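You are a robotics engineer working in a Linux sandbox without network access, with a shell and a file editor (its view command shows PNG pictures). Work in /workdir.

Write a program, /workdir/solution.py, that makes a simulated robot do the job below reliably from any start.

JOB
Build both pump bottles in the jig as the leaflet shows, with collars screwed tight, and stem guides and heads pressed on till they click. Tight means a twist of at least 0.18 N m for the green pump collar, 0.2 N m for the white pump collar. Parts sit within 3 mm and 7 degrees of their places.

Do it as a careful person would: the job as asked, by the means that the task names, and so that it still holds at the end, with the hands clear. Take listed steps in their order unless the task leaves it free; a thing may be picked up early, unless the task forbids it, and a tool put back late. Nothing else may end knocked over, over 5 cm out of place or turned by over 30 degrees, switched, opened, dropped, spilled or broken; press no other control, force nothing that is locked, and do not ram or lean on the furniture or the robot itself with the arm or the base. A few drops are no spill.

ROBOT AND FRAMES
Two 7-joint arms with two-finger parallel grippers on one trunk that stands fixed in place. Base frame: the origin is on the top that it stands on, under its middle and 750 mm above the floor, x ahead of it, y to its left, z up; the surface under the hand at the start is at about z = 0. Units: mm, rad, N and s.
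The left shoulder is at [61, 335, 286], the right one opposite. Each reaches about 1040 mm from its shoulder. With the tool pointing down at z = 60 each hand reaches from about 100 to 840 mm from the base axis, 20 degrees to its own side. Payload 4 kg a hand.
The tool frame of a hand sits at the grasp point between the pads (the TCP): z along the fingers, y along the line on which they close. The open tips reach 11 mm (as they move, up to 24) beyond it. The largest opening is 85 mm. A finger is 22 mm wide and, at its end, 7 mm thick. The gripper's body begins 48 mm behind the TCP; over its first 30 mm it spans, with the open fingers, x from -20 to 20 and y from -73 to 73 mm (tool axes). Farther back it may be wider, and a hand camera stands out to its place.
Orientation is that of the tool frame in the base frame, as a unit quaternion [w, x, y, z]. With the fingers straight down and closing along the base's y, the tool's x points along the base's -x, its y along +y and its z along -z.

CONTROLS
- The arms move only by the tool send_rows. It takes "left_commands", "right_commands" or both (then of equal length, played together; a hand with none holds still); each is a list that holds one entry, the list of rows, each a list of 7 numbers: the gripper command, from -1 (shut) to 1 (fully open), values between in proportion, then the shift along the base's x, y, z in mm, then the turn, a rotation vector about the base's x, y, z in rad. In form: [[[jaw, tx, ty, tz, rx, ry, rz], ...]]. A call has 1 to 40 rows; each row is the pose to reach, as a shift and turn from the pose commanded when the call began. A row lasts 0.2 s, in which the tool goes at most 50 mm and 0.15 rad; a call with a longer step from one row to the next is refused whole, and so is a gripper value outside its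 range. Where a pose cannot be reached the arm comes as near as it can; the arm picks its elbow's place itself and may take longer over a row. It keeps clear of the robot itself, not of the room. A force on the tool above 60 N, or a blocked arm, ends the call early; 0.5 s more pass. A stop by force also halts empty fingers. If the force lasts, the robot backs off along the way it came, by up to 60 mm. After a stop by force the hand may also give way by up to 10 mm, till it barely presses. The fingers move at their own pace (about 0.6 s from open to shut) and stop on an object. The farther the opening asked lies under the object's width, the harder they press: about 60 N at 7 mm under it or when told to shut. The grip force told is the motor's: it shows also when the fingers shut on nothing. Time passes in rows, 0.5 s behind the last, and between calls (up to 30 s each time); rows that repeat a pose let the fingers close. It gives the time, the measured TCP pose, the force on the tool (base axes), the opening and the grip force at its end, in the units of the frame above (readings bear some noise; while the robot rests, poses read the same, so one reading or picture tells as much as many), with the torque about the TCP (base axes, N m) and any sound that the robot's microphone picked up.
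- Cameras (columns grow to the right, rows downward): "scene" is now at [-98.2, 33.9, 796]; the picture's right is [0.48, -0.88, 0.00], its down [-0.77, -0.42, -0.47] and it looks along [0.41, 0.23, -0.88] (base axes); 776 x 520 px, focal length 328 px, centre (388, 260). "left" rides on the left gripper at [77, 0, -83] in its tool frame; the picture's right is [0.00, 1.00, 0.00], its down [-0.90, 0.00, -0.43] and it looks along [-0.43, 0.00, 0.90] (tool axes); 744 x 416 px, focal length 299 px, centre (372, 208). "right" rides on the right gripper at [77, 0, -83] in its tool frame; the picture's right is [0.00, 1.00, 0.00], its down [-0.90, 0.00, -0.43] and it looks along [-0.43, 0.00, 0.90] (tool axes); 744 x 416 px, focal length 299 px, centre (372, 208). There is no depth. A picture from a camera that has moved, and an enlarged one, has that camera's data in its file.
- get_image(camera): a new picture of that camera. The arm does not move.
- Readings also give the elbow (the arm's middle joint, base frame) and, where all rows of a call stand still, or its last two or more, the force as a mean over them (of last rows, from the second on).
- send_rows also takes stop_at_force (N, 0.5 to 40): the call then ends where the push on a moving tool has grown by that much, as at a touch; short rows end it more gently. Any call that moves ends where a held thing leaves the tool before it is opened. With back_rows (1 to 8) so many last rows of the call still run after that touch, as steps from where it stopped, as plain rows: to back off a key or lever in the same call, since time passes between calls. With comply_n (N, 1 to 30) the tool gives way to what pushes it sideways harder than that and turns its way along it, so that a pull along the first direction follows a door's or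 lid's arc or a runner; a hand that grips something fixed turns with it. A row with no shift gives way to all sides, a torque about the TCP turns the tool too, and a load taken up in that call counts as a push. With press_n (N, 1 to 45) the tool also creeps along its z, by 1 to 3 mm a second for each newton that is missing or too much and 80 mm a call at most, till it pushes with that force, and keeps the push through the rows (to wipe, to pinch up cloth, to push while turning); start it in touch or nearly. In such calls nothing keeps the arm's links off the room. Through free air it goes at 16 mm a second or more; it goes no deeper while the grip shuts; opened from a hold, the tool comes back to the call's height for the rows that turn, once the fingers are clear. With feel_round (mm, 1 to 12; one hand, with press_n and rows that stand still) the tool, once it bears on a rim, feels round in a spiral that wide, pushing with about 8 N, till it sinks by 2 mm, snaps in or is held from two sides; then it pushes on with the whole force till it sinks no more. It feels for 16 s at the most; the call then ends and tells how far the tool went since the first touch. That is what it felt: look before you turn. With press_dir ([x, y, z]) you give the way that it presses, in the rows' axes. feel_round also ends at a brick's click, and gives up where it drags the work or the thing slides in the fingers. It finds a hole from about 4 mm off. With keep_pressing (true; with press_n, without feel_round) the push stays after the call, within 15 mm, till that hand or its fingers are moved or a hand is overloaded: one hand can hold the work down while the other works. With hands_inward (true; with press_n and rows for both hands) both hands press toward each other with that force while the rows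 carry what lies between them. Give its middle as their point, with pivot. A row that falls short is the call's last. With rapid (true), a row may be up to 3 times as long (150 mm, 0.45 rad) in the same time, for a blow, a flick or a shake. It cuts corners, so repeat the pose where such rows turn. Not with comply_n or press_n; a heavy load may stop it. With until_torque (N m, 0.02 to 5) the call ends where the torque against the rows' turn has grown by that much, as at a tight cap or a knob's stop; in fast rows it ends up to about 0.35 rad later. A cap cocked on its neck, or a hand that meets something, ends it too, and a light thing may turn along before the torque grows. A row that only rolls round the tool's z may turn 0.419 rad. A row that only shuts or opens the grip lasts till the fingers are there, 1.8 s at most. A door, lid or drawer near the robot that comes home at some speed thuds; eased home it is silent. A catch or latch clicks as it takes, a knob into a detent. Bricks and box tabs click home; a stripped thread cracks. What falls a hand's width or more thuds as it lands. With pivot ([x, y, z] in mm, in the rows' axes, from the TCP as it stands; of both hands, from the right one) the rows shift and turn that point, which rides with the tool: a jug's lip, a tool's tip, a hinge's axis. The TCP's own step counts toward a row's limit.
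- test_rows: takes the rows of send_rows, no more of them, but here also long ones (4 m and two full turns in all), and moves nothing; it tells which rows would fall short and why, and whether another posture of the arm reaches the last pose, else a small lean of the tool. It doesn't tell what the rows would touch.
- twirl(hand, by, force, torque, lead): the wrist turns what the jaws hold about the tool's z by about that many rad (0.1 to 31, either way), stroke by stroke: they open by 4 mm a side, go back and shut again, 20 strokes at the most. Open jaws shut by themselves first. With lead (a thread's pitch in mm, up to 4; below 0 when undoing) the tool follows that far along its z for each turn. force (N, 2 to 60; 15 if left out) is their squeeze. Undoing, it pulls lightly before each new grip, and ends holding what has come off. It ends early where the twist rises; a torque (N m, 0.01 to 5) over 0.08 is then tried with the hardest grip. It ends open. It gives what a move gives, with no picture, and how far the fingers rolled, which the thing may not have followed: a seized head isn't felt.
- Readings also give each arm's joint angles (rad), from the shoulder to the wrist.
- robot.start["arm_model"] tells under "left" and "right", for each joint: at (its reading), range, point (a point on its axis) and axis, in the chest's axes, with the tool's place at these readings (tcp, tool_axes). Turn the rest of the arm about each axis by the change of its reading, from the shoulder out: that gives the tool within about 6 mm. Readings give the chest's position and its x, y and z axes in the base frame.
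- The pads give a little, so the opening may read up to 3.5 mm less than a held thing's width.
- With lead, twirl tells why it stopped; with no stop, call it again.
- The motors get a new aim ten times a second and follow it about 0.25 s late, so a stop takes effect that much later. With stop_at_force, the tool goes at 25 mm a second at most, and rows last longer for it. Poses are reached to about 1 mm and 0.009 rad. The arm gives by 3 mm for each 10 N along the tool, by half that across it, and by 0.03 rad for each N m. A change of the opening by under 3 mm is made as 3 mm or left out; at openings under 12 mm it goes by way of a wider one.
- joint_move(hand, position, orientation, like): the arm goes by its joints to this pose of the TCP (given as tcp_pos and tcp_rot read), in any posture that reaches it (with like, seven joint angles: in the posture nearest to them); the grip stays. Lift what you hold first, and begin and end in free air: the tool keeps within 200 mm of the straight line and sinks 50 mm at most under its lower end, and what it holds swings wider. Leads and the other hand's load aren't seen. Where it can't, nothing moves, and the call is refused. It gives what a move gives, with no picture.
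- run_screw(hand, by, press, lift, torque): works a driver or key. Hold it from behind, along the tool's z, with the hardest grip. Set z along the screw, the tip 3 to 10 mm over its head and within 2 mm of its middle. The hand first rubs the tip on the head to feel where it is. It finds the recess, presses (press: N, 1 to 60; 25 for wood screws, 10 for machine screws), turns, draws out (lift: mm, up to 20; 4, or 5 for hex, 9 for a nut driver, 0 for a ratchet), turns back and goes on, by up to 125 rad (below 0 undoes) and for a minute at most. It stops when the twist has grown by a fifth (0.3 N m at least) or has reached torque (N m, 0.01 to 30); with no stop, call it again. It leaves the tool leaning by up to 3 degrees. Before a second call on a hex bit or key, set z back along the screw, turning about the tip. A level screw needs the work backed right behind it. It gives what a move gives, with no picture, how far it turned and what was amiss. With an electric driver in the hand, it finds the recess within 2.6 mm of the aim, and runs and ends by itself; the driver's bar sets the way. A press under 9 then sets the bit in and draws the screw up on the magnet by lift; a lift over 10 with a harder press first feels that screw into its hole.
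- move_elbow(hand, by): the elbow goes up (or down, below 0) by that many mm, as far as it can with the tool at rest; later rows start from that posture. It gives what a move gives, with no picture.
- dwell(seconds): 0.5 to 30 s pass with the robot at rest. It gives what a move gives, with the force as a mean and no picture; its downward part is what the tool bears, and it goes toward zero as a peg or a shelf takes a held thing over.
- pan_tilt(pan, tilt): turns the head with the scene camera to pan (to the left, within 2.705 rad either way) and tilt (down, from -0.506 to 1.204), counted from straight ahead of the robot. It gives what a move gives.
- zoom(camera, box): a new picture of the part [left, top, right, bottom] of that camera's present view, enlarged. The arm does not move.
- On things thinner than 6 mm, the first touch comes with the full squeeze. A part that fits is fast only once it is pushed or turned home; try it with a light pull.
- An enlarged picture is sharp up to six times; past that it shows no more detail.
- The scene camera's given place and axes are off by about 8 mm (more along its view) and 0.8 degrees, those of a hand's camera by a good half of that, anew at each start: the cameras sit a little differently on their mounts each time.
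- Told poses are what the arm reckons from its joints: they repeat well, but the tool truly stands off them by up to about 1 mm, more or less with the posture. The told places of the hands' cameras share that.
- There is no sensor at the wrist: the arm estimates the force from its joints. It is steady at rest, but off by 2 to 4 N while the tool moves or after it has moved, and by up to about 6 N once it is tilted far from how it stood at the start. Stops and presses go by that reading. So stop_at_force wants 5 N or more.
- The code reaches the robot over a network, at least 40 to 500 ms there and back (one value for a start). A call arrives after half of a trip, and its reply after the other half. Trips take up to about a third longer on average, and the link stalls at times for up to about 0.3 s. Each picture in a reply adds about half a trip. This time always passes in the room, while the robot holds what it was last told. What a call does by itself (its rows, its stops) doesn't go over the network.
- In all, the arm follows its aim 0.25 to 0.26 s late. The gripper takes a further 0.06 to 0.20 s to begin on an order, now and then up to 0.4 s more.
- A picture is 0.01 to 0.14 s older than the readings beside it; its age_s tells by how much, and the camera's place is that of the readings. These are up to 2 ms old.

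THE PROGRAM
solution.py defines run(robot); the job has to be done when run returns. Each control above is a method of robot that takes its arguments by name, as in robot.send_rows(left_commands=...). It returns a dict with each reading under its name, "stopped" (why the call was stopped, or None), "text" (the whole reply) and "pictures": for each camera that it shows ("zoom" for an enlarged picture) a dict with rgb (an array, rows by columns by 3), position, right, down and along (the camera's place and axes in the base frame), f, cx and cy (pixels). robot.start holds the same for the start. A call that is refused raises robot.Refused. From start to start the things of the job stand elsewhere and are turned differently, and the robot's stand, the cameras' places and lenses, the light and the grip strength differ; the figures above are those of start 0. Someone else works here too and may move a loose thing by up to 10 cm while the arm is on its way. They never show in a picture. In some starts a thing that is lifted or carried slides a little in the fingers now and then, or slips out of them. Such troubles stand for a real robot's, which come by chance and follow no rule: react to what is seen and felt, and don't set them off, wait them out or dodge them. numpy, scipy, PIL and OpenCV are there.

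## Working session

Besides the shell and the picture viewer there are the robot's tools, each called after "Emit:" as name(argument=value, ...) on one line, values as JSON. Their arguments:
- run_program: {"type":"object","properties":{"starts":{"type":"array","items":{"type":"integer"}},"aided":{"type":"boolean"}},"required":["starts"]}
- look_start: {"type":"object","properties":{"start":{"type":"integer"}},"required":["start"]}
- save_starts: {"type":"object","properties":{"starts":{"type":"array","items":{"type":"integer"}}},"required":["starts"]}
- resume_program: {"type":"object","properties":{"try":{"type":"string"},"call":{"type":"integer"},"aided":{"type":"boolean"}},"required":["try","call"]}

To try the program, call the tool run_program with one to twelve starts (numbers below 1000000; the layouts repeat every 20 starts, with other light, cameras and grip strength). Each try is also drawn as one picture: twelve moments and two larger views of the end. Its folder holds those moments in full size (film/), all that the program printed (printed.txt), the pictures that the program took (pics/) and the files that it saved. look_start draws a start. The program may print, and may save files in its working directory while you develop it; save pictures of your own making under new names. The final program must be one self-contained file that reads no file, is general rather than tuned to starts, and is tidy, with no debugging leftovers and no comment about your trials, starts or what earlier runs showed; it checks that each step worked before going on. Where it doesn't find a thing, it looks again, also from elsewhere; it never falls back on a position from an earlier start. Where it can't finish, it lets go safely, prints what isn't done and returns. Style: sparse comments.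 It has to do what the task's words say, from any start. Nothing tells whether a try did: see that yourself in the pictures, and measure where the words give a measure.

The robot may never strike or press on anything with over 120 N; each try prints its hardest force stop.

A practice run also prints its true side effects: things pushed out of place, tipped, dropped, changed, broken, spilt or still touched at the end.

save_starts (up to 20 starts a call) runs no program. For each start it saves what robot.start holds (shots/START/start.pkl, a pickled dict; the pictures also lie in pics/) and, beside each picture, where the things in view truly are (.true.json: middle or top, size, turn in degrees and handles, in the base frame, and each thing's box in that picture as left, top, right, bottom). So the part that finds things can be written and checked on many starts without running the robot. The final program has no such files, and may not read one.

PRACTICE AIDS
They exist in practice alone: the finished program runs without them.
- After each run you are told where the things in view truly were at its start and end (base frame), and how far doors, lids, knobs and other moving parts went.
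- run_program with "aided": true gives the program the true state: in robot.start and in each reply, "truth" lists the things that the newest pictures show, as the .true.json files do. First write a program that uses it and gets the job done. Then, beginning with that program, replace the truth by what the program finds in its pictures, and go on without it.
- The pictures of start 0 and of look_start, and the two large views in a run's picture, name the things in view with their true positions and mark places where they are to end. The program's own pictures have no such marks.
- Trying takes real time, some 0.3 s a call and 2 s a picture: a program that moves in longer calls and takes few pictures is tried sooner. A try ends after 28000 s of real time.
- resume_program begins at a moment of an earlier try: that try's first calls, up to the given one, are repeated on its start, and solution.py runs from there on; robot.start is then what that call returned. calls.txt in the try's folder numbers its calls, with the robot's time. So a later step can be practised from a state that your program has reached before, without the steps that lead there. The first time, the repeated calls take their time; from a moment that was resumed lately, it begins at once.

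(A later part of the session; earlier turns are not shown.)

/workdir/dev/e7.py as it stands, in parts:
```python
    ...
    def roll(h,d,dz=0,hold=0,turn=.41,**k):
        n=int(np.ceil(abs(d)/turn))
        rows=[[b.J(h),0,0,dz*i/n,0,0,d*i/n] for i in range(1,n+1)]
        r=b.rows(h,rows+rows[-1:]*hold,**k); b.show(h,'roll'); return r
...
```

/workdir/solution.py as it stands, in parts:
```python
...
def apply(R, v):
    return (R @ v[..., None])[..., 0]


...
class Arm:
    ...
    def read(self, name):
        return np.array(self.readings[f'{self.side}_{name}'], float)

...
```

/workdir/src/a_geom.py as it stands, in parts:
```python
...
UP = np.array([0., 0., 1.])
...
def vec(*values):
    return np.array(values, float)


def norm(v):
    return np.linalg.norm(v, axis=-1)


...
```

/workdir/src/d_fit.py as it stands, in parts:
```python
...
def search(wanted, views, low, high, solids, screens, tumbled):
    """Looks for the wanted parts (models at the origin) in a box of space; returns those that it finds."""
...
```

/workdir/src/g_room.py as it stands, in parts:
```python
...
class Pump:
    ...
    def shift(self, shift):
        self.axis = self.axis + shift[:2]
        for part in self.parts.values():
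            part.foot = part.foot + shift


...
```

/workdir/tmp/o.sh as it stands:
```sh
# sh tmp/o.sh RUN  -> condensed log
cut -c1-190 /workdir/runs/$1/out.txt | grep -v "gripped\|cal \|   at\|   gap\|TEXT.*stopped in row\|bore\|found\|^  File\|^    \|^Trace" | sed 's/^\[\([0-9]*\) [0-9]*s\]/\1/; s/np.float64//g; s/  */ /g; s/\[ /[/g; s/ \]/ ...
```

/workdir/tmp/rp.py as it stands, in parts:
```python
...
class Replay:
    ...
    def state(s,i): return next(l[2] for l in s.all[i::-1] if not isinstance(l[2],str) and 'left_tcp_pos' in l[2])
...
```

View /workdir/tmp/a.png

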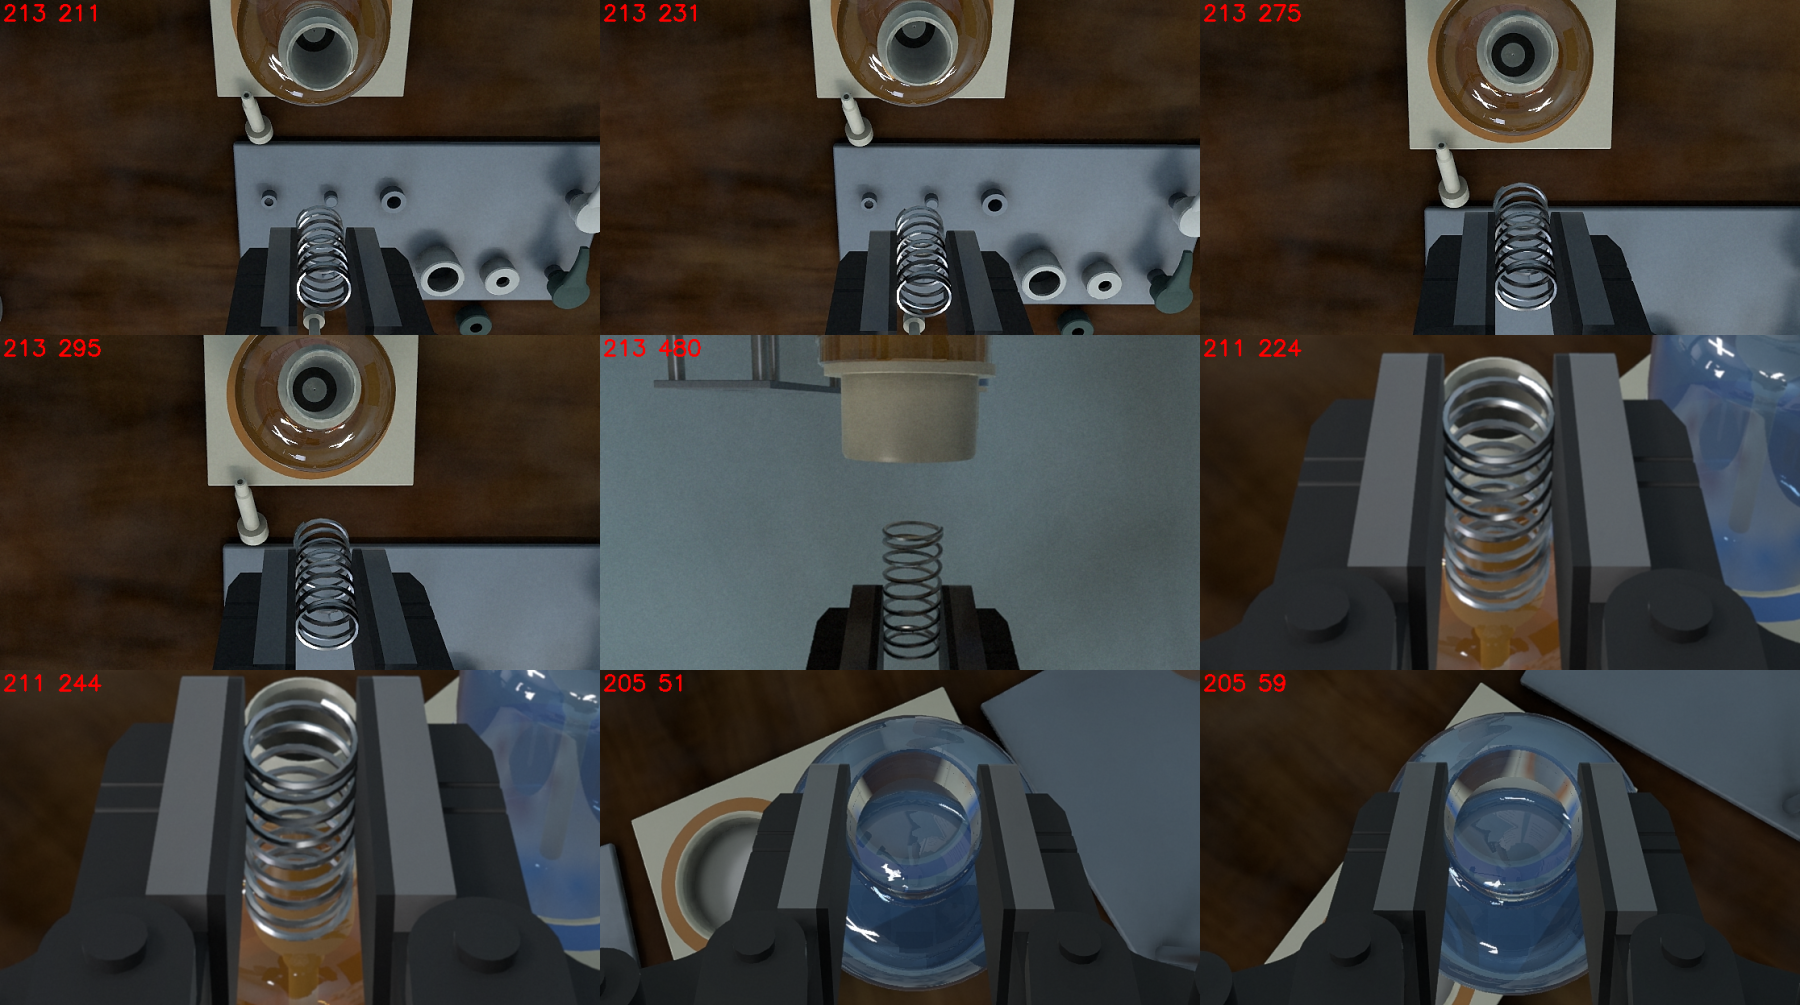

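```bash
cd /workdir && cat > tmp/ih.py <<'E'
from tmp.rp import *
import collections
rows=collections.defaultdict(list)
for d in sorted(glob.glob('runs/'+sys.argv[1]+'*')):
    r=Replay(d); kind=None
    for l in open(d+'/out.txt'):
        m=re.match(r'\[(\d+) \d+s\]\s+(.*)',l)
        if not m: continue
        i,t=int(m.group(1)),m.group(2)
        B=[vec(*map(float,x.split())) for x in re.findall(r'\[([-\d.e+ ]+)\]',t)]
        if t.startswith('take'): kind=re.search('|'.join(KINDS),t).group(0); slant=float(re.search(r'slant (\S+)',t).group(1)); first=True
        if t.startswith('gap'): mid=B[0]
        if t.startswith('in hand') and first:
            first=False
            s=r.state(i-1); T=r.all[i-1][2].get('truth') or []; h=r.all[i-1][1]['camera']
            p=vec(*s[h+'_tcp_pos']); R=Rotation.from_quat(np.roll(s[h+'_tcp_rot'],-1)).as_matrix()
            T=[x for x in T if x['name'].endswith(kind) and norm(vec(*x['centre'])-p)<100]
            if not T: rows[kind].append(f'{d[-3:]} {i} no truth'); continue
            x=min(T,key=lambda x:norm(vec(*x['centre'])-p)); c=(vec(*x['centre'])-p)@R
            rows[kind].append(f"{d[-3:]} {i} s{slant:.1f} true {np.round(c-mid,1)} tilt {x['tilt']} | est {'S' if 'True' in t else ' '} {np.round(B[1][:3],1)} {np.degrees(B[1][4]):.0f}")
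for k in sys.argv[2:]:
    print(k); print('\n'.join(rows[k]))
E
OMP_NUM_THREADS=1 python3 -m tmp.ih 025 spring ball collar piston | sed 's/  */ /g; s/\[ /[/g; s/ \]/]/g'
```

```text
spring
200 209 s0.2 true [0.7 -0.1 -1.2] tilt 0 | est [-0.1 0. 0.1] -1
200 229 s0.0 true [0.3 0.1 -0.9] tilt 0 | est S [-1.5 -0.4 -0.9] -9
201 171 s0.0 true [-1. 0.2 -0.5] tilt 0 | est [-0.4 0.2 0.] -1
201 192 s1.3 true [0.7 0.2 0.2] tilt 1 | est [-0. -0. 0.2] 1
203 173 s0.2 true [1.3 -0.5 -1.1] tilt 0 | est [0.2 0. 0.3] -1
203 194 s1.1 true [0. 0.4 0.5] tilt 180 | est [-0.4 -0.1 -0.1] 0
205 206 s0.0 true [0.5 -0.5 -1.] tilt 0 | est [-0. -0.2 0.2] -1
205 233 s0.0 true [-0.1 0.4 -0.7] tilt 0 | est S [0.1 -0. 2.] -12
208 183 s0.0 true [-0.5 0.1 -0.6] tilt 0 | est [-0.3 0.1 -0.] -0
208 214 s1.6 true [-3.6 0.3 0.3] tilt 0 | est S [1.1 -0.3 4.5] -0
209 265 s0.0 true [-0.6 -0.4 -0.8] tilt 0 | est [-0.3 -0.1 -0.2] 0
209 284 s0.0 true [0.9 -0.3 0.1] tilt 0 | est [-0.1 0. -0.1] 0
210 187 s0.0 true [0.3 -0.3 -0.9] tilt 0 | est S [0.3 0.1 1.5] -10
210 207 s1.1 true [0.1 -1.1 -0.5] tilt 0 | est [0. 0.1 0.1] 0
211 205 s0.0 true [-0. -0.3 -1.] tilt 0 | est S [0.4 -0.1 2.5] -10
211 224 s1.3 true [0.7 0.5 -0.3] tilt 1 | est [-0. 0.1 -0.1] -0
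212 174 s0.2 true [1.9 -0.1 -0.5] tilt 0 | est [0.3 0.1 0.1] 0
212 204 s1.3 true [0.4 -0.7 -0.] tilt 1 | est [0.2 -0.2 0.3] 0
213 190 s0.0 true [0.4 0.8 -1.3] tilt 0 | est [-0.1 0.1 0.1] -0
213 211 s0.0 true [1.5 0.6 -0.8] tilt 0 | est S [-0.5 0.1 -0.2] -15
213 377 s1.3 true [0.4 0.9 0.] tilt 179 | est S [-2.6 -0. 5.1] -1
ball
200 170 s0.0 true [-0.3 -0.3 -0.7] tilt 10 | est [-0.2 -0. -0.1] -0
200 189 s0.0 true [0.5 0.4 -2.8] tilt 2 | est S [-0.1 0. -3.8] -0
201 132 s0.0 true [-0.4 0.5 0.1] tilt 0 | est [-0.1 0.1 -0.1] 0
201 152 s0.0 true [0.2 -0.1 0.9] tilt 0 | est [0.2 -0. 0.1] 0
203 135 s0.0 true [0. -0.7 -0.4] tilt 12 | est [0.1 -0. 0.1] 0
203 154 s0.0 true [-0.2 0.2 0.2] tilt 1 | est [-0.2 -0.1 -0.2] -0
205 168 s0.0 true [-0.1 -0.4 -0.2] tilt 0 | est [-0. 0. -0.] 0
205 187 s0.0 true [-1.3 0.2 0.1] tilt 0 | est [-0.3 -0. -0.2] 0
208 144 s0.0 true [-0.3 0.2 -0.3] tilt 0 | est [-0.2 0. -0.2] -0
208 164 s0.0 true [-0.1 -0.2 -0.1] tilt 0 | est [-0.1 -0.1 -0.1] 0
209 226 s0.0 true [-0.2 0.3 -0.4] tilt 0 | est [-0.1 0. -0.] 0
209 246 s0.0 true [-0. -0.4 -0.] tilt 3 | est [0. 0. 0.] 0
210 147 s0.0 true [-0.1 0.3 0.8] tilt 0 | est [-0.2 -0. -0.1] 0
210 167 s0.0 true [-0.8 -0.7 -0.] tilt 1 | est [-0.4 -0. -0.2] -0
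211 166 s0.0 true [-0.9 -0.1 0.7] tilt 0 | est [-0. 0.1 -0.] 0
211 186 s0.0 true [0.4 -0.4 -1.2] tilt 7 | est [-0.4 0. -0.3] 0
212 135 s0.0 true [-1.1 0.3 0.2] tilt 13 | est [-0.1 0. -0.1] 0
212 154 s0.0 true [-1.7 0.1 -0.1] tilt 9 | est [-0.4 -0. -0.3] 0
213 151 s0.0 true [-1.4 -0.2 0.6] tilt 0 | est [-0.1 0. -0.1] 0
213 171 s0.0 true [0.2 0.3 -0.4] tilt 1 | est [0. 0. 0.] 0
215 173 s0.0 true [-0. -0.3 -0.2] tilt 1 | est [-0.2 -0.1 -0.2] 0
collar
203 280 s0.2 true [-0.1 0.5 0.] tilt 0 | est [0.2 -0. 0.] -0
203 451 s0.0 true [-1. 0.8 -0.2] tilt 0 | est [-0.3 -0.1 -0.3] 0
205 303 s0.2 true [0.1 0.4 -0.] tilt 0 | est [-0.4 -0.1 -0.4] -1
205 420 s0.0 true [1.2 0.7 0.6] tilt 0 | est [0.4 -0.1 -0.3] 0
205 563 s0.0 true [0. 0. 0.2] tilt 0 | est [-0.3 -0.1 -0.5] -0
208 287 s0.0 true [0.1 -0.3 0.2] tilt 0 | est [-0.1 0. -0.2] -0
208 402 s0.0 true [0. -0.4 0.2] tilt 1 | est [0.2 -0. -0.3] -0
208 419 s0.0 true [0.2 -0.1 0.7] tilt 0 | est [0.4 -0. -0.2] 0
209 345 s0.0 true [-0.5 -0.4 -0.4] tilt 0 | est [-0.3 0. -0.4] -0
209 502 s0.0 true [0.9 0.6 -0.1] tilt 0 | est [0.4 0. -0.3] -0
211 50 s0.5 true [0.2 -0.2 -0.4] tilt 1 | est [0.1 0. -0.3] 1
212 267 s0.2 true [-0.6 0.6 0.1] tilt 0 | est [-0.1 -0.1 -0.3] -1
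212 435 s0.0 true [-1.2 -0.9 -0.2] tilt 0 | est [-0.2 -0. -0.6] 0
piston
201 221 s0.0 true [-0.4 -0. -0.1] tilt 0 | est [-0. 0. 0.] -0
201 252 s0.0 true [-0.5 0.5 -0.3] tilt 0 | est [-0.1 -0.2 0.1] -1
201 396 s0.0 true [0.2 0.5 0.3] tilt 0 | est [-0. 0.1 0.] -0
201 539 s0.0 true [-0.3 0.3 0.1] tilt 0 | est [-0.2 -0.1 -0.] -0
203 215 s0.2 true [-0.5 0.3 -0.3] tilt 0 | est [-0.4 0.2 -0.2] -0
203 237 s0.0 true [-0.3 0.2 -0.2] tilt 1 | est [-0.4 -0.1 -0.3] 0
205 252 s0.0 true [0.2 0.1 -0.5] tilt 0 | est [-0.1 -0.4 0.1] -0
205 273 s0.0 true [-0.7 1. 0.2] tilt 0 | est [-0.3 -0.1 -0.2] 0
208 238 s0.0 true [0. 0.2 -1.8] tilt 0 | est [-0.7 -0.1 -0.4] -0
208 258 s1.1 true [-0.5 -0.1 0.3] tilt 1 | est [-0.2 0. 0.1] -0
209 303 s0.0 true [-0.6 -0.1 -0.1] tilt 0 | est [-0.2 -0.1 0.] -1
209 324 s0.0 true [-0.2 -0. -0.8] tilt 0 | est [0.1 0. 0.2] -1
212 224 s0.2 true [-1.2 0.7 -0.3] tilt 1 | est [-0.2 0.1 -0.1] -0
212 245 s0.0 true [-0.7 0.5 -0.4] tilt 0 | est [-0. -0.2 0.1] -0
```

```bash
cd /workdir && (OMP_NUM_THREADS=1 python3 -m tmp.ih 025 bottle chamber guide head; OMP_NUM_THREADS=1 python3 -m tmp.ih 024 bottle chamber spring ball piston collar guide head ) | sed 's/  */ /g; s/\[ /[/g; s/ \]/]/g' | python3 -c "
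import sys,re
for l in sys.stdin:
    m=re.search(r'true \[(.*?)\] tilt (\d+)',l)
    if not m: print(l.strip()); continue
    v=[abs(float(x)) for x in m.group(1).split()]
    if max(v)>2 or int(m.group(2))%179>2 or ' S ' in l: print(l.strip())
"; sh tmp/o.sh 025_start215 | sed -n '1,60p' | grep -v "in hand\|felt" | head -44
```

```text
bottle
209 90 s0.0 true [-1. 1.3 -6.2] tilt 1 | est [-0.4 0.1 0.3] -1
211 84 s0.0 true [0.4 0.3 -5.] tilt 0 | est S [-0.4 0. -5.8] -1
chamber
guide
209 624 s0.0 true [-0. -0.1 -3.2] tilt 0 | est S [0.5 0.1 -4.2] 0
head
205 834 s0.0 true [11.4 -0.3 -0.2] tilt 0 | est [-0.4 0.1 0.3] 0
205 860 s0.0 true [11.8 0. 0.] tilt 0 | est [-0.1 0. 0.1] 0
209 655 s0.0 true [12.4 1. -0.1] tilt 0 | est [-0.4 0. 0.4] 1
209 680 s0.0 true [13.1 0.7 -0.8] tilt 0 | est [0.1 0. 0.2] 0
212 601 s0.2 true [11. 1.9 1.7] tilt 1 | est [-0.4 0. 0.3] 0
212 627 s0.0 true [11.6 0.6 -0.1] tilt 0 | est [-0.4 -0.1 -0.1] 0
11 fit [278.13 297.06 278.16 203.06] [-0.3 1.35 0.14 1.12 -0.19 -0.67] [0. -0.02 -0.06] 0.111
19 board [351.65 60.56] 243.0 125.0 0.0
19 ball [253.06 24.65 13.1] 0.6262657433637294
19 ball [253. 84.56 13.1] 0.6175876541281439
30 fit [277.13 296.9 277.22 202.9] [-0.71 -4.4 4.31 -0.74 -0.28 0.36] [0. -0.01 -0.08] 0.109
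43 take blue bottle left cost 1.1 slant 0.25 37.0 [231.58 413.35 6.08] [0.24 -0.17 -0.01 0. -0. 0.] 0.54
50 sight [-1.6 0.9 0.] 0.98 [276.53 297.96]
59 check blue bottle [0.49 -0.27 -2.97 0.01 0. 0.] 0.88
64 take brown bottle left cost 0.7 slant 0.00 37.0 [250.29 509.72 6.06] [0.14 -0.1 -0.01 -0. -0. -0.] 0.63
72 sight [-1.2 0.1 0.] 1.0 [276.96 203.16]
80 check brown bottle [-0.61 -0.14 -0.79 0. 0.01 0.] 0.89
85 take chamber left cost 1.0 slant 0.00 32.6 [345.23 409.45 15.01] [0.22 -0.33 -0.01 0. -0. -0.] 0.8
92 sight [-0.4 -0.4 0.] 0.79 [276.13 297.56]
100 check chamber [0.9 -0.2 -1.45 0.01 -0.01 0.] 0.87
105 take chamber left cost 0.9 slant 0.00 32.6 [355.45 478.75 15.01] [-0.29 -0.26 -0.01 -0. -0. -0.] 0.84
112 sight [-0.4 -0.7 0.] 0.84 [276.56 202.46]
122 check chamber [0.36 -0.16 -1.24 0.01 -0. 0.] 0.88
127 take ball left cost 2.0 slant 0.00 21.8 [251.46 25.52 13.1] [-1.6 0.87 -0. 0. -0. 0.] 0.78
133 TEXT joint_move ['heard: thud, thud', 'stopped (left hand): the held thing left the tool; the commanded pose is now the measured one']
the left arm was stopped on its way (stopped (left hand): the held thing left the tool; the commanded pose is now the measured one)
133 TROUBLE
135 TEXT dwell ['heard: thud, thud']
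144 board [75.2 331.4] 96.0 63.0 90.0
144 ball [253.25 84.05 13.1] 0.15589855465992397
144 ball [253.17 26.18 13.1] 0.01673977216848872
149 take ball left cost 2.1 slant 0.00 21.8 [251.18 23.91 13.1] [-2. -2.27 -0. -0. -0. 0.] 0.4
the ball is not where it was
149 TROUBLE
161 board [352.67 60.42] 243.4347149326334 124.29533243349132 0.5968103490230539
161 ball [254.39 24.27 13.1] 0.49753416748679546
161 ball [253.29 84.68 13.1] 0.4374535658244819
166 take ball right cost 2.0 slant 0.00 21.8 [253.04 84.4 13.1] [0.04 -0.16 0. -0. -0. 0.] 0.66
173 sight [1.7 -0.2 0.] 0.88 [277.83 297.36]
185 take ball right cost 2.0 slant 0.00 21.8 [254.26 23.77 13.1] [-0.14 -0.5 0. 0. 0. 0.] 0.46
the ball is not between the fingers
188 TROUBLE
200 board [352.86 60.26] 243.13911167686518 124.28661360855718 0.5787220790106982
200 ball [254.68 24.05 13.1] 0.45219092263957905
200 ball [254.62 83.82 13.1] 0.4277516794131273
205 take ball right cost 2.1 slant 0.00 21.8 [254.71 24.88 13.1] [0.03 0.83 -0. -0. -0. -0.] 0.48
the ball is not between the fingers
208 TROUBLE
220 board [352.2 61.2] 243.0 125.0 0.0
220 ball [254.42 24.54 13.1] 0.4700641164326876Traceback (most recent call last):
  File "<frozen runpy>", line 203, in _run_module_as_main
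  File "<frozen runpy>", line 88, in _run_code
  File "/workdir/tmp/ih.py", line 12, in <module>
    if t.startswith('gap'): mid=B[0]
                                ~^^^
IndexError: list index out of range
```

```bash
cd /workdir && sh tmp/o.sh 025_start208 | sed -n '/take green collar/,/take blue/p' | head -8;  sh tmp/o.sh 025_start208 | sed -n '/^196/,/^206/p'; cat > tmp/pk.py <<'E'
from tmp.rp import *
import collections
rows=collections.defaultdict(list)
for d in sorted(glob.glob('runs/'+sys.argv[1]+'*')):
    kind=None
    for l in open(d+'/out.txt'):
        m=re.match(r'\[(\d+) \d+s\]\s+(.*)',l)
        if not m: continue
        t=m.group(2)
        if t.startswith('take'): kind=re.search('|'.join(KINDS),t).group(0); rows[kind].append([d[-3:]])
        if t.startswith('felt'): rows[kind][-1].append(t.split(']')[2].split('[')[0].strip())
for k,v in rows.items(): print(k,' '.join('%s:%d'%(x[0],len(x)-1) for x in v if len(x)>1))
for x in rows['collar']: print(*x)
E
python3 -m tmp.pk 025
```

```text
43 take green collar left cost 1.5 slant 0.25 42.1 [379.78 125.14 6.17] [-0.1 0.03 1.16 -0. 0. -0.] 0.5
the green collar is not between the fingers
46 TROUBLE
55 take blue bottle left cost 1.4 slant 0.50 37.0 [230. 432.61 3.84] [-0.66 -0.41 -1.44 -0.01 -0.01 -0.] 0.67
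280 take green collar right cost 0.3 slant 0.00 42.1 [442.72 154.52 0.01] [-0. -0.08 0.01 -0. 0. -0.] 1.0
287 in hand False [0. -0.5 0.] 0.98 [-0.1 0.03 -0.22 -0. -0. -0.]
287 sight [-0.1 -0.7 0.] 0.82 [278.72 297.07]
290 felt [0. 0.] [0.08 -0.05] 121.3 [-0.2 -0.7 5.8]
196 take spring left cost 6.7 slant 1.08 26.6 [320.77 150.15 6.8] [0.03 -1.8 0. 0. -0. -0.01] 0.7
the fingers met something on their way to the spring
198 TROUBLE
206 take spring left cost 6.6 slant 1.57 26.6 [323.32 120.13 6.8] [-0.22 -0.65 -0. 0. 0. 0.02] 0.66
bottle 200:1 200:1 201:1 201:1 203:1 203:1 205:1 205:1 208:1 208:1 209:1 209:1 210:1 210:1 211:1 211:1 212:1 212:1 213:1 213:1 215:1 215:1
chamber 200:1 200:1 201:1 201:2 203:1 203:1 205:1 205:1 208:1 208:1 209:31 209:1 210:2 210:1 211:1 211:1 212:1 212:1 213:9 213:1 215:1 215:1
ball 200:1 200:1 201:1 201:1 203:1 203:1 205:1 205:1 208:1 208:1 209:1 209:1 210:1 210:1 211:1 211:1 212:1 212:1 213:1 213:1 215:1
spring 200:1 200:3 201:1 201:1 203:1 203:1 205:1 205:1 208:1 208:3 209:1 209:1 210:1 210:2 211:1 211:9 212:1 212:1 213:2 213:48 213:48
piston 201:1 201:48 201:48 201:48 203:1 203:1 205:1 205:1 208:1 208:1 209:1 209:1 212:1 212:1
collar 203:1 203:14 205:1 205:48 205:18 208:1 208:3 209:9 209:1 212:1 212:1
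guide 205:1 205:1 208:1 209:1 209:5 212:1 212:1
head 205:1 205:1 209:1 209:1 212:1 212:1
203
203 121.3
203 129.6 129.7 129.6 130.8 130.7 129.6 131.0 130.8 128.9 129.9 129.7 131.1 124.8 121.3
205 121.8
205 131.2 131.2 129.8 131.2 131.5 129.7 131.3 129.9 130.2 130.3 131.6 131.3 130.3 130.2 131.4 131.4 130.6 131.5 131.7 130.3 131.6 131.7 131.7 131.5 130.3 131.9 131.8 131.7 131.6 131.8 131.7 131.7 129.8 130.8 131.8 131.9 130.5 131.6 130.5 131.8 131.9 130.7 131.8 132.1 131.7 131.8 130.6 131.9
205 130.1 131.3 131.5 131.3 131.3 129.6 130.0 131.3 130.3 131.4 131.1 130.1 131.3 131.3 130.1 131.4 131.5 122.2
208
208 121.3
208
208 130.1 129.8 121.3
209 129.2 129.7 130.4 130.9 130.9 130.7 131.0 130.7 121.2
209 121.2
211
212 121.6
212
212 121.5
```

```bash
cd /workdir && cat > tmp/pk2.py <<'E'
from tmp.rp import *
run,kind,lo,hi=sys.argv[1],sys.argv[2],int(sys.argv[3]),int(sys.argv[4])
r=Replay(run)
def pose(i,h):
    s=r.state(i); return vec(*s[h+'_tcp_pos']),Rotation.from_quat(np.roll(s[h+'_tcp_rot'],-1)).as_matrix()
for l in open(r.dir+'/out.txt'):
    m=re.match(r'\[(\d+) \d+s\]\s+(.*)',l)
    if not m or not lo<=int(m.group(1))<=hi: continue
    i,t=int(m.group(1)),m.group(2)
    if t.startswith('sight'):
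        h=r.all[i-1][1]['camera']; p,R=pose(i-1,h); T=r.all[i-1][2]['truth']
        x=min((x for x in T if x['name'].endswith(kind)),key=lambda x:norm(vec(*x['centre'])-p)); c=(vec(*x['centre'])-p)@R
        ax=vec(*map(float,re.findall(r'\[([-\d.e+ ]+)\]',t)[-1].split()))
        near=[(y['name'][-7:],y['centre'],y['tilt']) for y in T if y is not x and norm(vec(*y['centre'][:2])-ax)<8]
        print(i,h,'est',ax,near,'held tilt',x['tilt'],'lean',R[:,2])
        tgt=vec(*max(near,key=lambda n:n[1][2])[1])
    if t.startswith('felt'):
        p,R=pose(i-1,h); print('    true off',(p+R@c-tgt)[:2].round(1),t[4:])
E
python3 -m tmp.pk2 025_start205 collar 415 460 | cut -c1-260; python3 -m tmp.pk2 025_start209 chamber 100 150 | cut -c1-260
```

```text
420 left est [226.42 103.04] [('chamber', [228.0, 103.0, 80.0], 0), (' piston', [229.0, 103.0, 141.0], 0), (' bottle', [228.0, 104.0, 69.0], 0), (' spring', [227.0, 103.0, 105.0], 0)] held tilt 0 lean [ 0.  0. -1.]
    true off [-1.3 -0.3]  [0. 0.] [ 0.25 -0.49] 131.2 [-1.4 -0.7  2.5]
    true off [-1.7  0.2]  [-0.33  0.44] [-0.15  0.01] 131.2 [-2.1 -1.   2.5]
    true off [-0.9  0.9]  [0.05 0.9 ] [0.65 0.71] 129.8 [-1.6 -1.6  4.3]
    true off [-1.8  0.9]  [-0.66  0.88] [-0.25  0.71] 131.2 [-1.4 -2.   2.6]
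    true off [-2.5 -0.2]  [-1.09 -0.15] [-0.95 -0.39] 131.5 [-2.3 -2.   2.6]
    true off [-0.1  0.4]  [0.73 0.05] [1.45 0.21] 129.7 [-1.3 -1.8  1.8]
    true off [-2.  -0.8]  [-0.53 -0.81] [-0.45 -0.99] 131.3 [-1.2 -0.4  1.7]
    true off [-1.1  0.4]  [0.3  0.19] [0.45 0.21] 129.9 [-2.  -2.7  3.7]
440 left est [227.02 103.54] [('chamber', [227.0, 104.0, 80.0], 0), (' piston', [228.0, 104.0, 141.0], 0), (' bottle', [228.0, 104.0, 69.0], 0), (' spring', [227.0, 103.0, 105.0], 0)] held tilt 0 lean [ 0.  0. -1.]
    true off [-1.1 -0.5]  [0. 0.] [-0.   -0.23] 130.2 [-0.2 -1.7  2.7]
    true off [-0.4 -0.1]  [0.   0.52] [0.7  0.17] 130.3 [-0.3 -2.4  2.4]
    true off [-1.6  0.2]  [-0.63  0.6 ] [-0.5   0.47] 131.6 [-0.2 -0.4  0.4]
    true off [-1.6 -1. ]  [-0.81 -0.42] [-0.5  -0.73] 131.3 [-1.6 -1.   1.5]
    true off [-0.8  0.3]  [-0.03  1.01] [0.3  0.57] 130.3 [-2.1  0.2  2.7]
    true off [-0.2 -0.9]  [ 0.36 -0.55] [ 0.9  -0.63] 130.2 [-2.8 -0.9  3.3]
    true off [-1.8 -0.4]  [-1.29  0.22] [-0.7  -0.13] 131.4 [-0.9 -1.4  2. ]
    true off [-1.3 -1.4]  [-0.13 -0.96] [-0.2  -1.13] 131.4 [ 0.8 -1.1  2.9]
460 left est [226.82 103.44] [('chamber', [228.0, 104.0, 80.0], 0), (' piston', [228.0, 104.0, 141.0], 0), (' bottle', [228.0, 104.0, 69.0], 0), (' spring', [227.0, 103.0, 105.0], 0)] held tilt 0 lean [ 0.  0. -1.]
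110 left est [276.43 298.5 ] [(' bottle', [278.0, 297.0, 69.0], 0)] held tilt 0 lean [-0. -0. -1.]
    true off [-0.9  1.4]  [0. 0.] [ 0.22 -0.09] 56.1 [ 0.9 -0.9  1.3]
    true off [-1.2  1.6]  [-0.51  0.25] [-0.1   0.14] 56.1 [0.2 0.2 0.8]
    true off [-1.3  1.2]  [-0.61 -0.54] [-0.2  -0.26] 56.1 [ 1.   0.4 -0.5]
    true off [-1.   2.1]  [0.14 0.78] [0.1  0.64] 56.0 [0.9 0.1 0.3]
    true off [-0.1  1. ]  [ 0.6  -0.59] [ 1.   -0.46] 55.9 [-0.4  0.3  0.3]
    true off [-1.9  1.9]  [-1.23  0.19] [-0.8   0.44] 56.0 [1.6 0.  0.8]
    true off [-1.2  0.5]  [-0.46 -1.05] [-0.1  -0.96] 55.9 [ 1.3  1.4 -0.1]
    true off [0.  1.5]  [0.73 0.54] [1.1  0.04] 56.1 [0.8 0.2 0.2]
130 left est [276.43 298.5 ] [(' bottle', [278.0, 297.0, 69.0], 0)] held tilt 1 lean [ 0. -0. -1.]
    true off [-1.2  1.8]  [0. 0.] [ 0.58 -0.08] 55.6 [ 1.5 -0.2  2.1]
    true off [-1.3  1.9]  [-0.49  0.04] [0.46 0.06] 55.5 [ 0.7 -1.  -0.4]
    true off [-1.6  1.5]  [-0.91  0.02] [ 0.16 -0.34] 55.6 [ 0.5 -0.3  0.3]
    true off [-2.2  2.3]  [-1.25  0.31] [-0.43  0.46] 55.9 [-0.2  0.3  0.9]
    true off [-2.9  1.7]  [-1.29 -0.34] [-1.14 -0.14] 55.9 [ 0.8 -1.   1.8]
    true off [-1.9  1.2]  [-1.   -0.79] [-0.14 -0.64] 55.6 [ 0.1 -1.1  0.7]
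    true off [-1.8  2.6]  [-0.44  0.99] [-0.04  0.76] 56.0 [-0.3 -0.2  0.5]
    true off [-0.8  2.8]  [0.19 1.02] [0.98 0.92] 55.9 [ 0.2 -1.6  1.3]
150 left est [276.33 298.6 ] [(' bottle', [278.0, 297.0, 69.0], 0)] held tilt 1 lean [ 0. -0. -1.]
```

```bash
cd /workdir
sed -n '418,426p' runs/025_start205/calls.txt | cut -c1-200; cat > tmp/c1.py <<'E'
from tmp.rp import *
for run,a,b in (('025_start205',418,425),('025_start209',108,115)):
  r=Replay(run)
  for i in range(a,b):
    n,k,rep=r.all[i]; s=r.state(i)
    print(i,n,[x for x in k],vec(*s['left_tcp_pos']),s['left_tcp_rot'],s['left_finger_gap'],list(rep['pictures']),s['time'])
E
python3 -m tmp.c1; sed -n '108,114p' runs/025_start209/calls.txt | cut -c1-200; grep "^\[42[0-4]\|^\[41[0-9]" runs/025_start205/out.txt | cut -c1-150;  grep "^\[11[0-4]\|^\[10[0-9]" runs/025_start209/out.txt | cut -c1-150
```

```text
418 1046.9 s joint_move
419 1047.5 s zoom
420 1049.5 s send_rows
421 1051.2 s send_rows
422 1055.5 s send_rows
423 1057.0 s send_rows
424 1059.2 s send_rows
425 1060.5 s send_rows
426 1062.8 s send_rows
418 joint_move ['hand', 'position', 'orientation', 'like'] [194.9  70.7 216.2] [0.0, 0.924, 0.383, 0.001] 28.9 [] 1046.9
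419 zoom ['camera', 'box'] [194.9  70.7 216.2] [0.0, 0.924, 0.383, 0.001] 28.9 ['zoom'] 1046.9
420 send_rows ['left_commands'] [225.8 103.1 205.6] [0.0, 0.924, 0.384, 0.001] 28.9 [] 1049.5
421 send_rows ['left_commands'] [226.4 103.  175.3] [0.0, 0.924, 0.384, 0.001] 28.9 [] 1051.2
422 send_rows ['left_commands', 'stop_at_force'] [226.6 102.4 160.8] [0.0, 0.924, 0.384, 0.001] 28.9 [] 1055.5
423 send_rows ['left_commands'] [225.9 103.4 163.8] [0.0, 0.924, 0.384, 0.001] 28.9 [] 1057.0
424 send_rows ['left_commands', 'stop_at_force'] [226.2 102.9 160.8] [0.0, 0.924, 0.384, 0.001] 28.9 [] 1059.2
108 joint_move ['hand', 'position', 'orientation', 'like'] [300.  257.5 300.8] [0.0, 0.502, 0.865, -0.001] 18.9 [] 257.6
109 zoom ['camera', 'box'] [300.  257.5 300.8] [0.0, 0.502, 0.865, -0.001] 18.9 ['zoom'] 257.6
110 send_rows ['left_commands'] [276.7 298.  290.7] [0.0, 0.502, 0.865, -0.001] 18.9 [] 259.1
111 send_rows ['left_commands'] [276.6 298.7 212.2] [0.0, 0.501, 0.866, -0.001] 18.9 [] 260.5
112 send_rows ['left_commands', 'stop_at_force'] [277.2 298.  198.1] [0.0, 0.502, 0.865, -0.002] 18.9 [] 263.7
113 send_rows ['left_commands'] [276.9 298.2 200.7] [0.0, 0.502, 0.865, -0.001] 18.9 [] 264.7
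114 send_rows ['left_commands', 'stop_at_force'] [276.8 298.1 198.1] [0.0, 0.502, 0.865, -0.001] 18.9 [] 266.5
108 257.6 s joint_move
109 257.8 s zoom
110 259.1 s send_rows
111 260.5 s send_rows
112 263.7 s send_rows
113 264.7 s send_rows
114 266.5 s send_rows
[413 1033s] take white collar left cost 0.6 slant 0.00 42.1 [316.35  -7.56   6.  ] [-0.73 -0.57 -0.   -0.   -0.   -0.  ] 0.85
[416 1040s]    gap 28.9 49.1 [-0.26 -0.16 20.65]
[420 1047s]    in hand False [0. 0. 0.] 0.97 [ 0.39 -0.07 -0.32  0.    0.    0.  ]
[420 1047s]    sight [-1.4  1.   0. ] 0.77 [226.42 103.04]
[423 1056s]    felt [0. 0.] [ 0.25 -0.49] 131.2 [-1.4 -0.7  2.5]
[103 246s] take chamber left cost 1.0 slant 0.00 32.6 [430.   419.14  14.99] [ 0.3   0.26 -0.01  0.   -0.   -0.  ] 0.88
[106 252s]    gap 18.9 49.8 [ 0.77  0.1  78.81]
[110 258s]    in hand False [0.  0.5 0. ] 0.79 [ 0.02 -0.1   0.18 -0.   -0.    0.  ]
[110 258s]    sight [-1.3  1.5  0. ] 0.8 [276.43 298.5 ]
[113 264s]    felt [0. 0.] [ 0.22 -0.09] 56.1 [ 0.9 -0.9  1.3]
```

```bash
cd /workdir && cat > dev/wob.py <<'E'
import numpy as np
from scipy.spatial.transform import Rotation as Ro
np.set_printoptions(precision=1,suppress=True)
def run(robot):
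    S=dict(robot.start)
    collar=S['left_finger_gap']>25
    L,top,centre=(29.6,134.5,np.array([227.6,103.2])) if collar else (142,60,np.array([277.9,296.7]))
    def P(): return np.array(S['left_tcp_pos'])
    def R(): return Ro.from_quat(np.roll(S['left_tcp_rot'],-1))
    R0=R()
    def rows(r,**k):
        S.update(robot.send_rows(left_commands=[[[-1,*map(float,x)] for x in r]],**k)); return S['stopped']
    def line(p,step=10,**k):
        c=np.r_[p-P(),(R0*R().inv()).as_rotvec()]; n=int(np.clip(np.ceil(np.linalg.norm(c[:3])/step),1,38))
        return rows(np.outer(np.minimum(np.arange(1,n+2)/n,1),c),**k)
    out=open('out.txt','w')
    for amp,press,n in ((.05,6,6),(.09,6,8),(.05,9,6)):
      for off in ((-1.2,0),(0,1.2),(.8,-.8),(-1.5,-1.2),(2,.5)):
        line(np.r_[P()[:2],top+L+2]); line(np.r_[centre+off,top+L]); line(np.r_[centre+off,top+L])
        s=line(np.r_[P()[:2],top+L-12],1.2,stop_at_force=7); a=P()
        if not s or a[2]-L<top-8: print(amp,press,off,'in at once',a-[*centre,L],file=out); continue
        ang=np.arange(2*n)*2*np.pi/n
        w=np.r_[amp*np.c_[np.cos(ang),np.sin(ang),0*ang],np.zeros((2,3))]
        d=np.array([0,0,-L if collar else -(L-72)])
        t=S['time']
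        s=rows(np.c_[d-Ro.from_rotvec(w).apply(d),w],press_n=press,press_dir=[0,0,-1])
        print(amp,press,off,a-[*centre,L],P()-[*centre,L],np.array(S['left_ft_force']),S['left_finger_gap'],round(S['time']-t,1),s,file=out,flush=True)
        robot.zoom(camera='left',box=[272,170,472,282])
    out.close(); print(open('out.txt').read())
E
cp dev/wob.py solution.py
```

```text
(no output)
```

Emit:
resume_program(try="025_start205", call=421, aided=true)

```text
start 205: the program ran to its end; ended at 1185 s after 70 calls; force stops 0; side effects: white pump collar is still touched; picture: runs/026_start205/film.png
truly, at the start (base frame, mm): empty blue bottle middle [169.0, 313.0, 65.0], turned 175.0 degrees; pump chamber middle [365.0, 385.0, 78.0], turned 5.0 degrees; pump spring middle [237.0, -114.0, 15.0], turned 134.0 degrees; pump piston middle [221.0, -31.0, 33.0], turned 98.0 degrees; empty brown bottle middle [207.0, 398.0, 67.0], turned 91.0 degrees; pump chamber middle [371.0, 315.0, 78.0], turned 5.0 degrees; pump spring middle [244.0, 20.0, 21.0], turned 53.0 degrees; pump piston middle [257.0, -27.0, 33.0], turned 29.0 degrees; green pump collar middle [397.0, -122.0, 9.0], turned -145.0 degrees; green stem guide middle [357.0, -10.0, 12.0], turned -4.0 degrees; green spout head middle [393.0, -61.0, 23.0], turned -94.0 degrees; white pump collar middle [317.0, -8.0, 15.0], turned -4.0 degrees; white stem guide middle [310.0, -46.0, 12.0], turned -94.0 degrees; white spout head middle [397.0, -1.0, 23.0], turned -94.0 degrees; pump leaflet middle [571.0, -2.0, 133.0], turned -99.0 degrees; dust cap middle [655.0, 451.0, 108.0], turned -82.0 degrees
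truly, at the end (base frame, mm): empty blue bottle middle [228.0, 198.0, 69.0], turned 7.0 degrees; pump chamber middle [230.0, 104.0, 80.0], turned -68.0 degrees; pump piston middle [230.0, 104.0, 141.0], turned 82.0 degrees; empty brown bottle middle [230.0, 104.0, 69.0], turned 109.0 degrees; pump chamber middle [228.0, 198.0, 79.0], turned 54.0 degrees; pump piston middle [228.0, 198.0, 140.0], turned 69.0 degrees; green pump collar middle [228.0, 198.0, 124.0], turned 19.0 degrees; green stem guide middle [357.0, -10.0, 12.0], turned -4.0 degrees; green spout head middle [393.0, -61.0, 23.0], turned -94.0 degrees; white pump collar middle [230.0, 104.0, 131.0], turned -2.0 degrees; white stem guide middle [310.0, -46.0, 12.0], turned -94.0 degrees; white spout head middle [397.0, -1.0, 23.0], turned -94.0 degrees; pump jig middle [228.0, 150.0, 16.0], turned -90.0 degrees; pump parts board middle [295.0, -31.0, 10.0], turned -94.0 degrees; chamber board middle [293.0, 343.0, 64.0], turned -85.0 degrees; pump leaflet middle [571.0, -2.0, 133.0], turned -99.0 degrees
truly, parts that move: pink spray button slides from 0 (shut) to 6 (open) mm: -0 at the start, -0 to -0 on the way, -0 at the end; black spray button slides from 0 (shut) to 6 (open) mm: -0 at the start, -0 to -0 on the way, -0 at the end
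0.05 6 (-1.2, 0) [ -1.1  -0.5 131. ] [ -1.   -0.5 130.9] [-1.2  1.1  6.1] 28.9 3.7 None
0.05 6 (0, 1.2) [ -0.2   0.9 131.1] [ -0.2   1.  129.8] [-1.4 -0.5  5.9] 28.9 3.9 None
0.05 6 (0.8, -0.8) [  1.   -1.  131.1] [  1.6  -0.4 128.8] [-2.3 -0.4  1.9] 28.9 3.8 None
0.05 6 (-1.5, -1.2) [ -1.1  -1.5 131.1] [ -1.4  -1.6 131.2] [-0.9 -1.5  4.8] 28.9 3.8 None
0.05 6 (2, 0.5) [  2.1   0.6 131.3] [  2.2   0.4 121.6] [-1.7 -0.9  4.9] 28.9 3.8 None
0.09 6 (-1.2, 0) in at once [ -0.5  -0.4 123.8]
0.09 6 (0, 1.2) in at once [ -0.2   1.  123.1]
0.09 6 (0.8, -0.8) in at once [  0.4   0.  121.9]
0.09 6 (-1.5, -1.2) in at once [ -1.   -1.8 122.7]
0.09 6 (2, 0.5) in at once [  1.7   0.3 122.9]
0.05 9 (-1.2, 0) in at once [ -0.4   0.5 122.6]
0.05 9 (0, 1.2) in at once [  0.1   0.7 122.2]
0.05 9 (0.8, -0.8) in at once [  1.4  -0.6 122.8]
0.05 9 (-1.5, -1.2) in at once [ -1.3  -1.7 122.9]
0.05 9 (2, 0.5) in at once [  2.2   0.5 122. ]
```

Emit:
resume_program(try="025_start209", call=111, aided=true)

```text
start 209: the program ran to its end; ended at 395 s after 88 calls; force stops 0; side effects: white pump chamber is still touched; picture: runs/027_start209/film.png
truly, at the start (base frame, mm): empty blue bottle middle [247.0, 389.0, 67.0], turned 93.0 degrees; pump chamber middle [429.0, 489.0, 78.0], turned 1.0 degrees; valve ball middle [252.0, 85.0, 17.0], turned 0.0 degrees; pump spring middle [413.0, 74.0, 21.0], turned -19.0 degrees; pump piston middle [360.0, 127.0, 27.0], turned -153.0 degrees; empty brown bottle middle [279.0, 469.0, 67.0], turned -12.0 degrees; pump chamber middle [430.0, 419.0, 78.0], turned 1.0 degrees; valve ball middle [252.0, 25.0, 17.0], turned 0.0 degrees; pump spring middle [231.0, 59.0, 21.0], turned -47.0 degrees; pump piston middle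 [273.0, -13.0, 27.0], turned 150.0 degrees; green pump collar middle [372.0, 25.0, 15.0], turned 0.0 degrees; green stem guide middle [294.0, 126.0, 11.0], turned 167.0 degrees; green spout head middle [311.0, 36.0, 17.0], turned -1.0 degrees; white pump collar middle [372.0, 85.0, 15.0], turned 0.0 degrees; white stem guide middle [351.0, -26.0, 6.0], turned -101.0 degrees; white spout head middle [452.0, 97.0, 23.0], turned -90.0 degrees
truly, at the end (base frame, mm): empty blue bottle middle [279.0, 298.0, 69.0], turned 96.0 degrees; pump chamber middle [428.0, 489.0, 78.0], turned 1.0 degrees; pump spring middle [413.0, 74.0, 21.0], turned -19.0 degrees; pump piston middle [360.0, 127.0, 27.0], turned -153.0 degrees; empty brown bottle middle [278.0, 203.0, 69.0], turned -45.0 degrees; pump chamber middle [280.0, 300.0, 119.0], turned -14.0 degrees; pump spring middle [231.0, 59.0, 21.0], turned -47.0 degrees; pump piston middle [273.0, -13.0, 27.0], turned 150.0 degrees; green pump collar middle [372.0, 25.0, 15.0], turned 0.0 degrees; green stem guide middle [438.0, 209.0, 6.0], turned 167.0 degrees; green spout head middle [311.0, 36.0, 17.0], turned -1.0 degrees; white pump collar middle [372.0, 85.0, 15.0], turned 0.0 degrees; white stem guide middle [351.0, -26.0, 6.0], turned -101.0 degrees; white spout head middle [452.0, 97.0, 23.0], turned -90.0 degrees; pump jig middle [278.0, 250.0, 16.0], turned -90.0 degrees; chamber board middle [354.0, 453.0, 64.0], turned -89.0 degrees
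0.05 6 (-1.2, 0) [-1.2  0.3 55.8] [-1.5  0.7 27.1] [ 0.7 -0.6 -1.2] 18.9 3.4 None
0.05 6 (0, 1.2) [ 0.   1.2 56. ] [ 1.   1.4 34.1] [-1.  -0.4  4.9] 18.9 3.4 None
0.05 6 (0.8, -0.8) [ 1.1 -1.4 56.2] [ 1.  -1.  55.8] [-1.6  0.5  6.1] 18.9 3.4 None
0.05 6 (-1.5, -1.2) [-0.7 -0.5 56. ] [-0.3 -0.9 55.6] [-0.5  1.   6.6] 18.9 3.4 None
0.05 6 (2, 0.5) [ 2.7  0.8 56. ] [ 2.8  0.4 55.6] [-0.6  0.   4.9] 18.9 3.4 None
0.09 6 (-1.2, 0) [-0.8  0.3 56. ] [-1.2 -0.3 25.8] [ 1.  -1.4 -0.8] 18.9 4.2 None
0.09 6 (0, 1.2) [ 0.8  1.1 56. ] [ 1.3  1.  55.6] [-1.6 -0.8  5.9] 18.9 4.2 None
0.09 6 (0.8, -0.8) [ 1.2 -0.2 55.9] [ 0.8 -0.3 30.9] [-0.6 -0.2 -0.7] 18.9 4.2 None
0.09 6 (-1.5, -1.2) [-0.9 -1.2 55.9] [-0.7 -1.5 55.5] [ 0.8 -0.7  4.4] 18.9 4.3 None
0.09 6 (2, 0.5) [ 2.   0.7 55.7] [ 1.9  0.8 41.5] [-0.2 -1.  -0.9] 18.9 4.2 None
0.05 9 (-1.2, 0) [-0.6 -0.5 55.5] [-1.4 -0.2 20.6] [-0.1 -1.  -0.2] 18.9 3.4 None
0.05 9 (0, 1.2) [ 0.4  0.6 55.3] [ 1.4  0.3 54.5] [-0.8 -1.3 10.3] 18.9 3.4 None
0.05 9 (0.8, -0.8) [ 2.3 -0.4 55.2] [ 2.7 -0.9 54.6] [-0.4 -0.7  8.8] 18.9 3.4 None
0.05 9 (-1.5, -1.2) in at once [-1.5 -1.1 47.7]
0.05 9 (2, 0.5) [ 2.6  0.1 55.1] [ 3.5 -0.3 54.7] [-1.1  0.3  9.3] 18.9 3.4 None
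```

```bash
cd /workdir && cat > tmp/pk3.py <<'E'
from tmp.rp import *
import collections
rows=collections.defaultdict(list)
for d in sorted(glob.glob('runs/'+sys.argv[1]+'*')):
  r=Replay(d); c=None
  def pose(i,h):
    s=r.state(i); return vec(*s[h+'_tcp_pos']),Rotation.from_quat(np.roll(s[h+'_tcp_rot'],-1)).as_matrix()
  for l in open(r.dir+'/out.txt'):
    m=re.match(r'\[(\d+) \d+s\]\s+(.*)',l)
    if not m: continue
    i,t=int(m.group(1)),m.group(2)
    B=[vec(*map(float,x.split())) for x in re.findall(r'\[([-\d.e+ ]+)\]',t)]
    if t.startswith('take'): kind=re.search('|'.join(KINDS),t).group(0); first=True; slant=float(re.search(r'slant (\S+)',t).group(1))
    if t.startswith('in hand'): slid='True' in t and kind=='spring'
    if t.startswith('sight') and first:
        first=False; h=r.all[i-1][1]['camera']; p,R=pose(i-1,h); T=r.all[i-1][2]['truth']; ax=B[-1]; shift=B[0]
        X=[x for x in T if x['name'].endswith(kind)]
        near=[y for y in T if norm(vec(*y['centre'][:2])-ax)<8 and y['name'].endswith(('bottle','chamber') if kind not in('guide','head') else 'piston')]
        if not X or not near or slid or kind in('bottle','head'): continue
        x=min(X,key=lambda x:norm(vec(*x['centre'])-p)); c=(vec(*x['centre'])-p)@R
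        tgt=np.mean([y['centre'] for y in near],0)
    if t.startswith('felt') and c is not None:
        p,R=pose(i-1,h); off=(p+R@c-tgt)*vec(1,1,0)-vec(*B[1],0); c=None
        F=np.stack([np.cross(R[:,1],-UP),R[:,1]],1)
        rows[kind].append((d[-3:],h[0],slant,off@F,shift@F))
for k,v in rows.items():
    E=np.array([x[3] for x in v]); S=np.array([x[4] for x in v]); print(k,len(v),'mean',E.mean(0),'sd',E.std(0),'without sight',(E-S).mean(0),(E-S).std(0),'big',[(x[0],x[1],x[2],*x[3].round(1).tolist()) for x in v if norm(x[3])>1.3])
E
python3 -m tmp.pk3 025
```

```text
chamber 22 mean [ 0.24 -0.13] sd [0.71 0.62] without sight [-0.08  0.2 ] [0.53 0.59] big [('200', 'l', 0.25, 1.5, 0.2), ('201', 'l', 0.0, -0.9, -1.5), ('209', 'l', 0.0, 1.8, -0.2), ('210', 'l', 0.0, 1.4, -0.5), ('211', 'l', 0.0, 0.5, 1.3), ('213', 'l', 0.0, 1.4, -0.4)]
ball 21 mean [-0.01 -0.2 ] sd [0.53 0.65] without sight [-0.12 -0.12] [0.75 0.57] big [('203', 'r', 0.0, -0.5, -1.2), ('212', 'r', 0.0, -0.6, -1.6)]
spring 14 mean [-0.15 -0.22] sd [1.54 0.61] without sight [ 0.35 -0.12] [0.86 0.69] big [('211', 'r', 1.32, -5.0, 1.4), ('212', 'l', 0.25, 1.2, -0.9), ('213', 'r', 0.0, 1.2, -0.5)]
piston 14 mean [ 0.03 -0.24] sd [0.55 0.4 ] without sight [-0.44 -0.03] [0.73 0.63] big []
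collar 11 mean [-0.32 -0.19] sd [0.36 0.53] without sight [-0.39  0.08] [0.47 0.66] big []
guide 7 mean [-0.56  0.44] sd [0.75 0.43] without sight [-0.59  0.33] [1.65 0.65] big [('205', 'r', 0.0, -1.2, 0.9), ('209', 'l', 0.0, -1.5, 0.7)]
```

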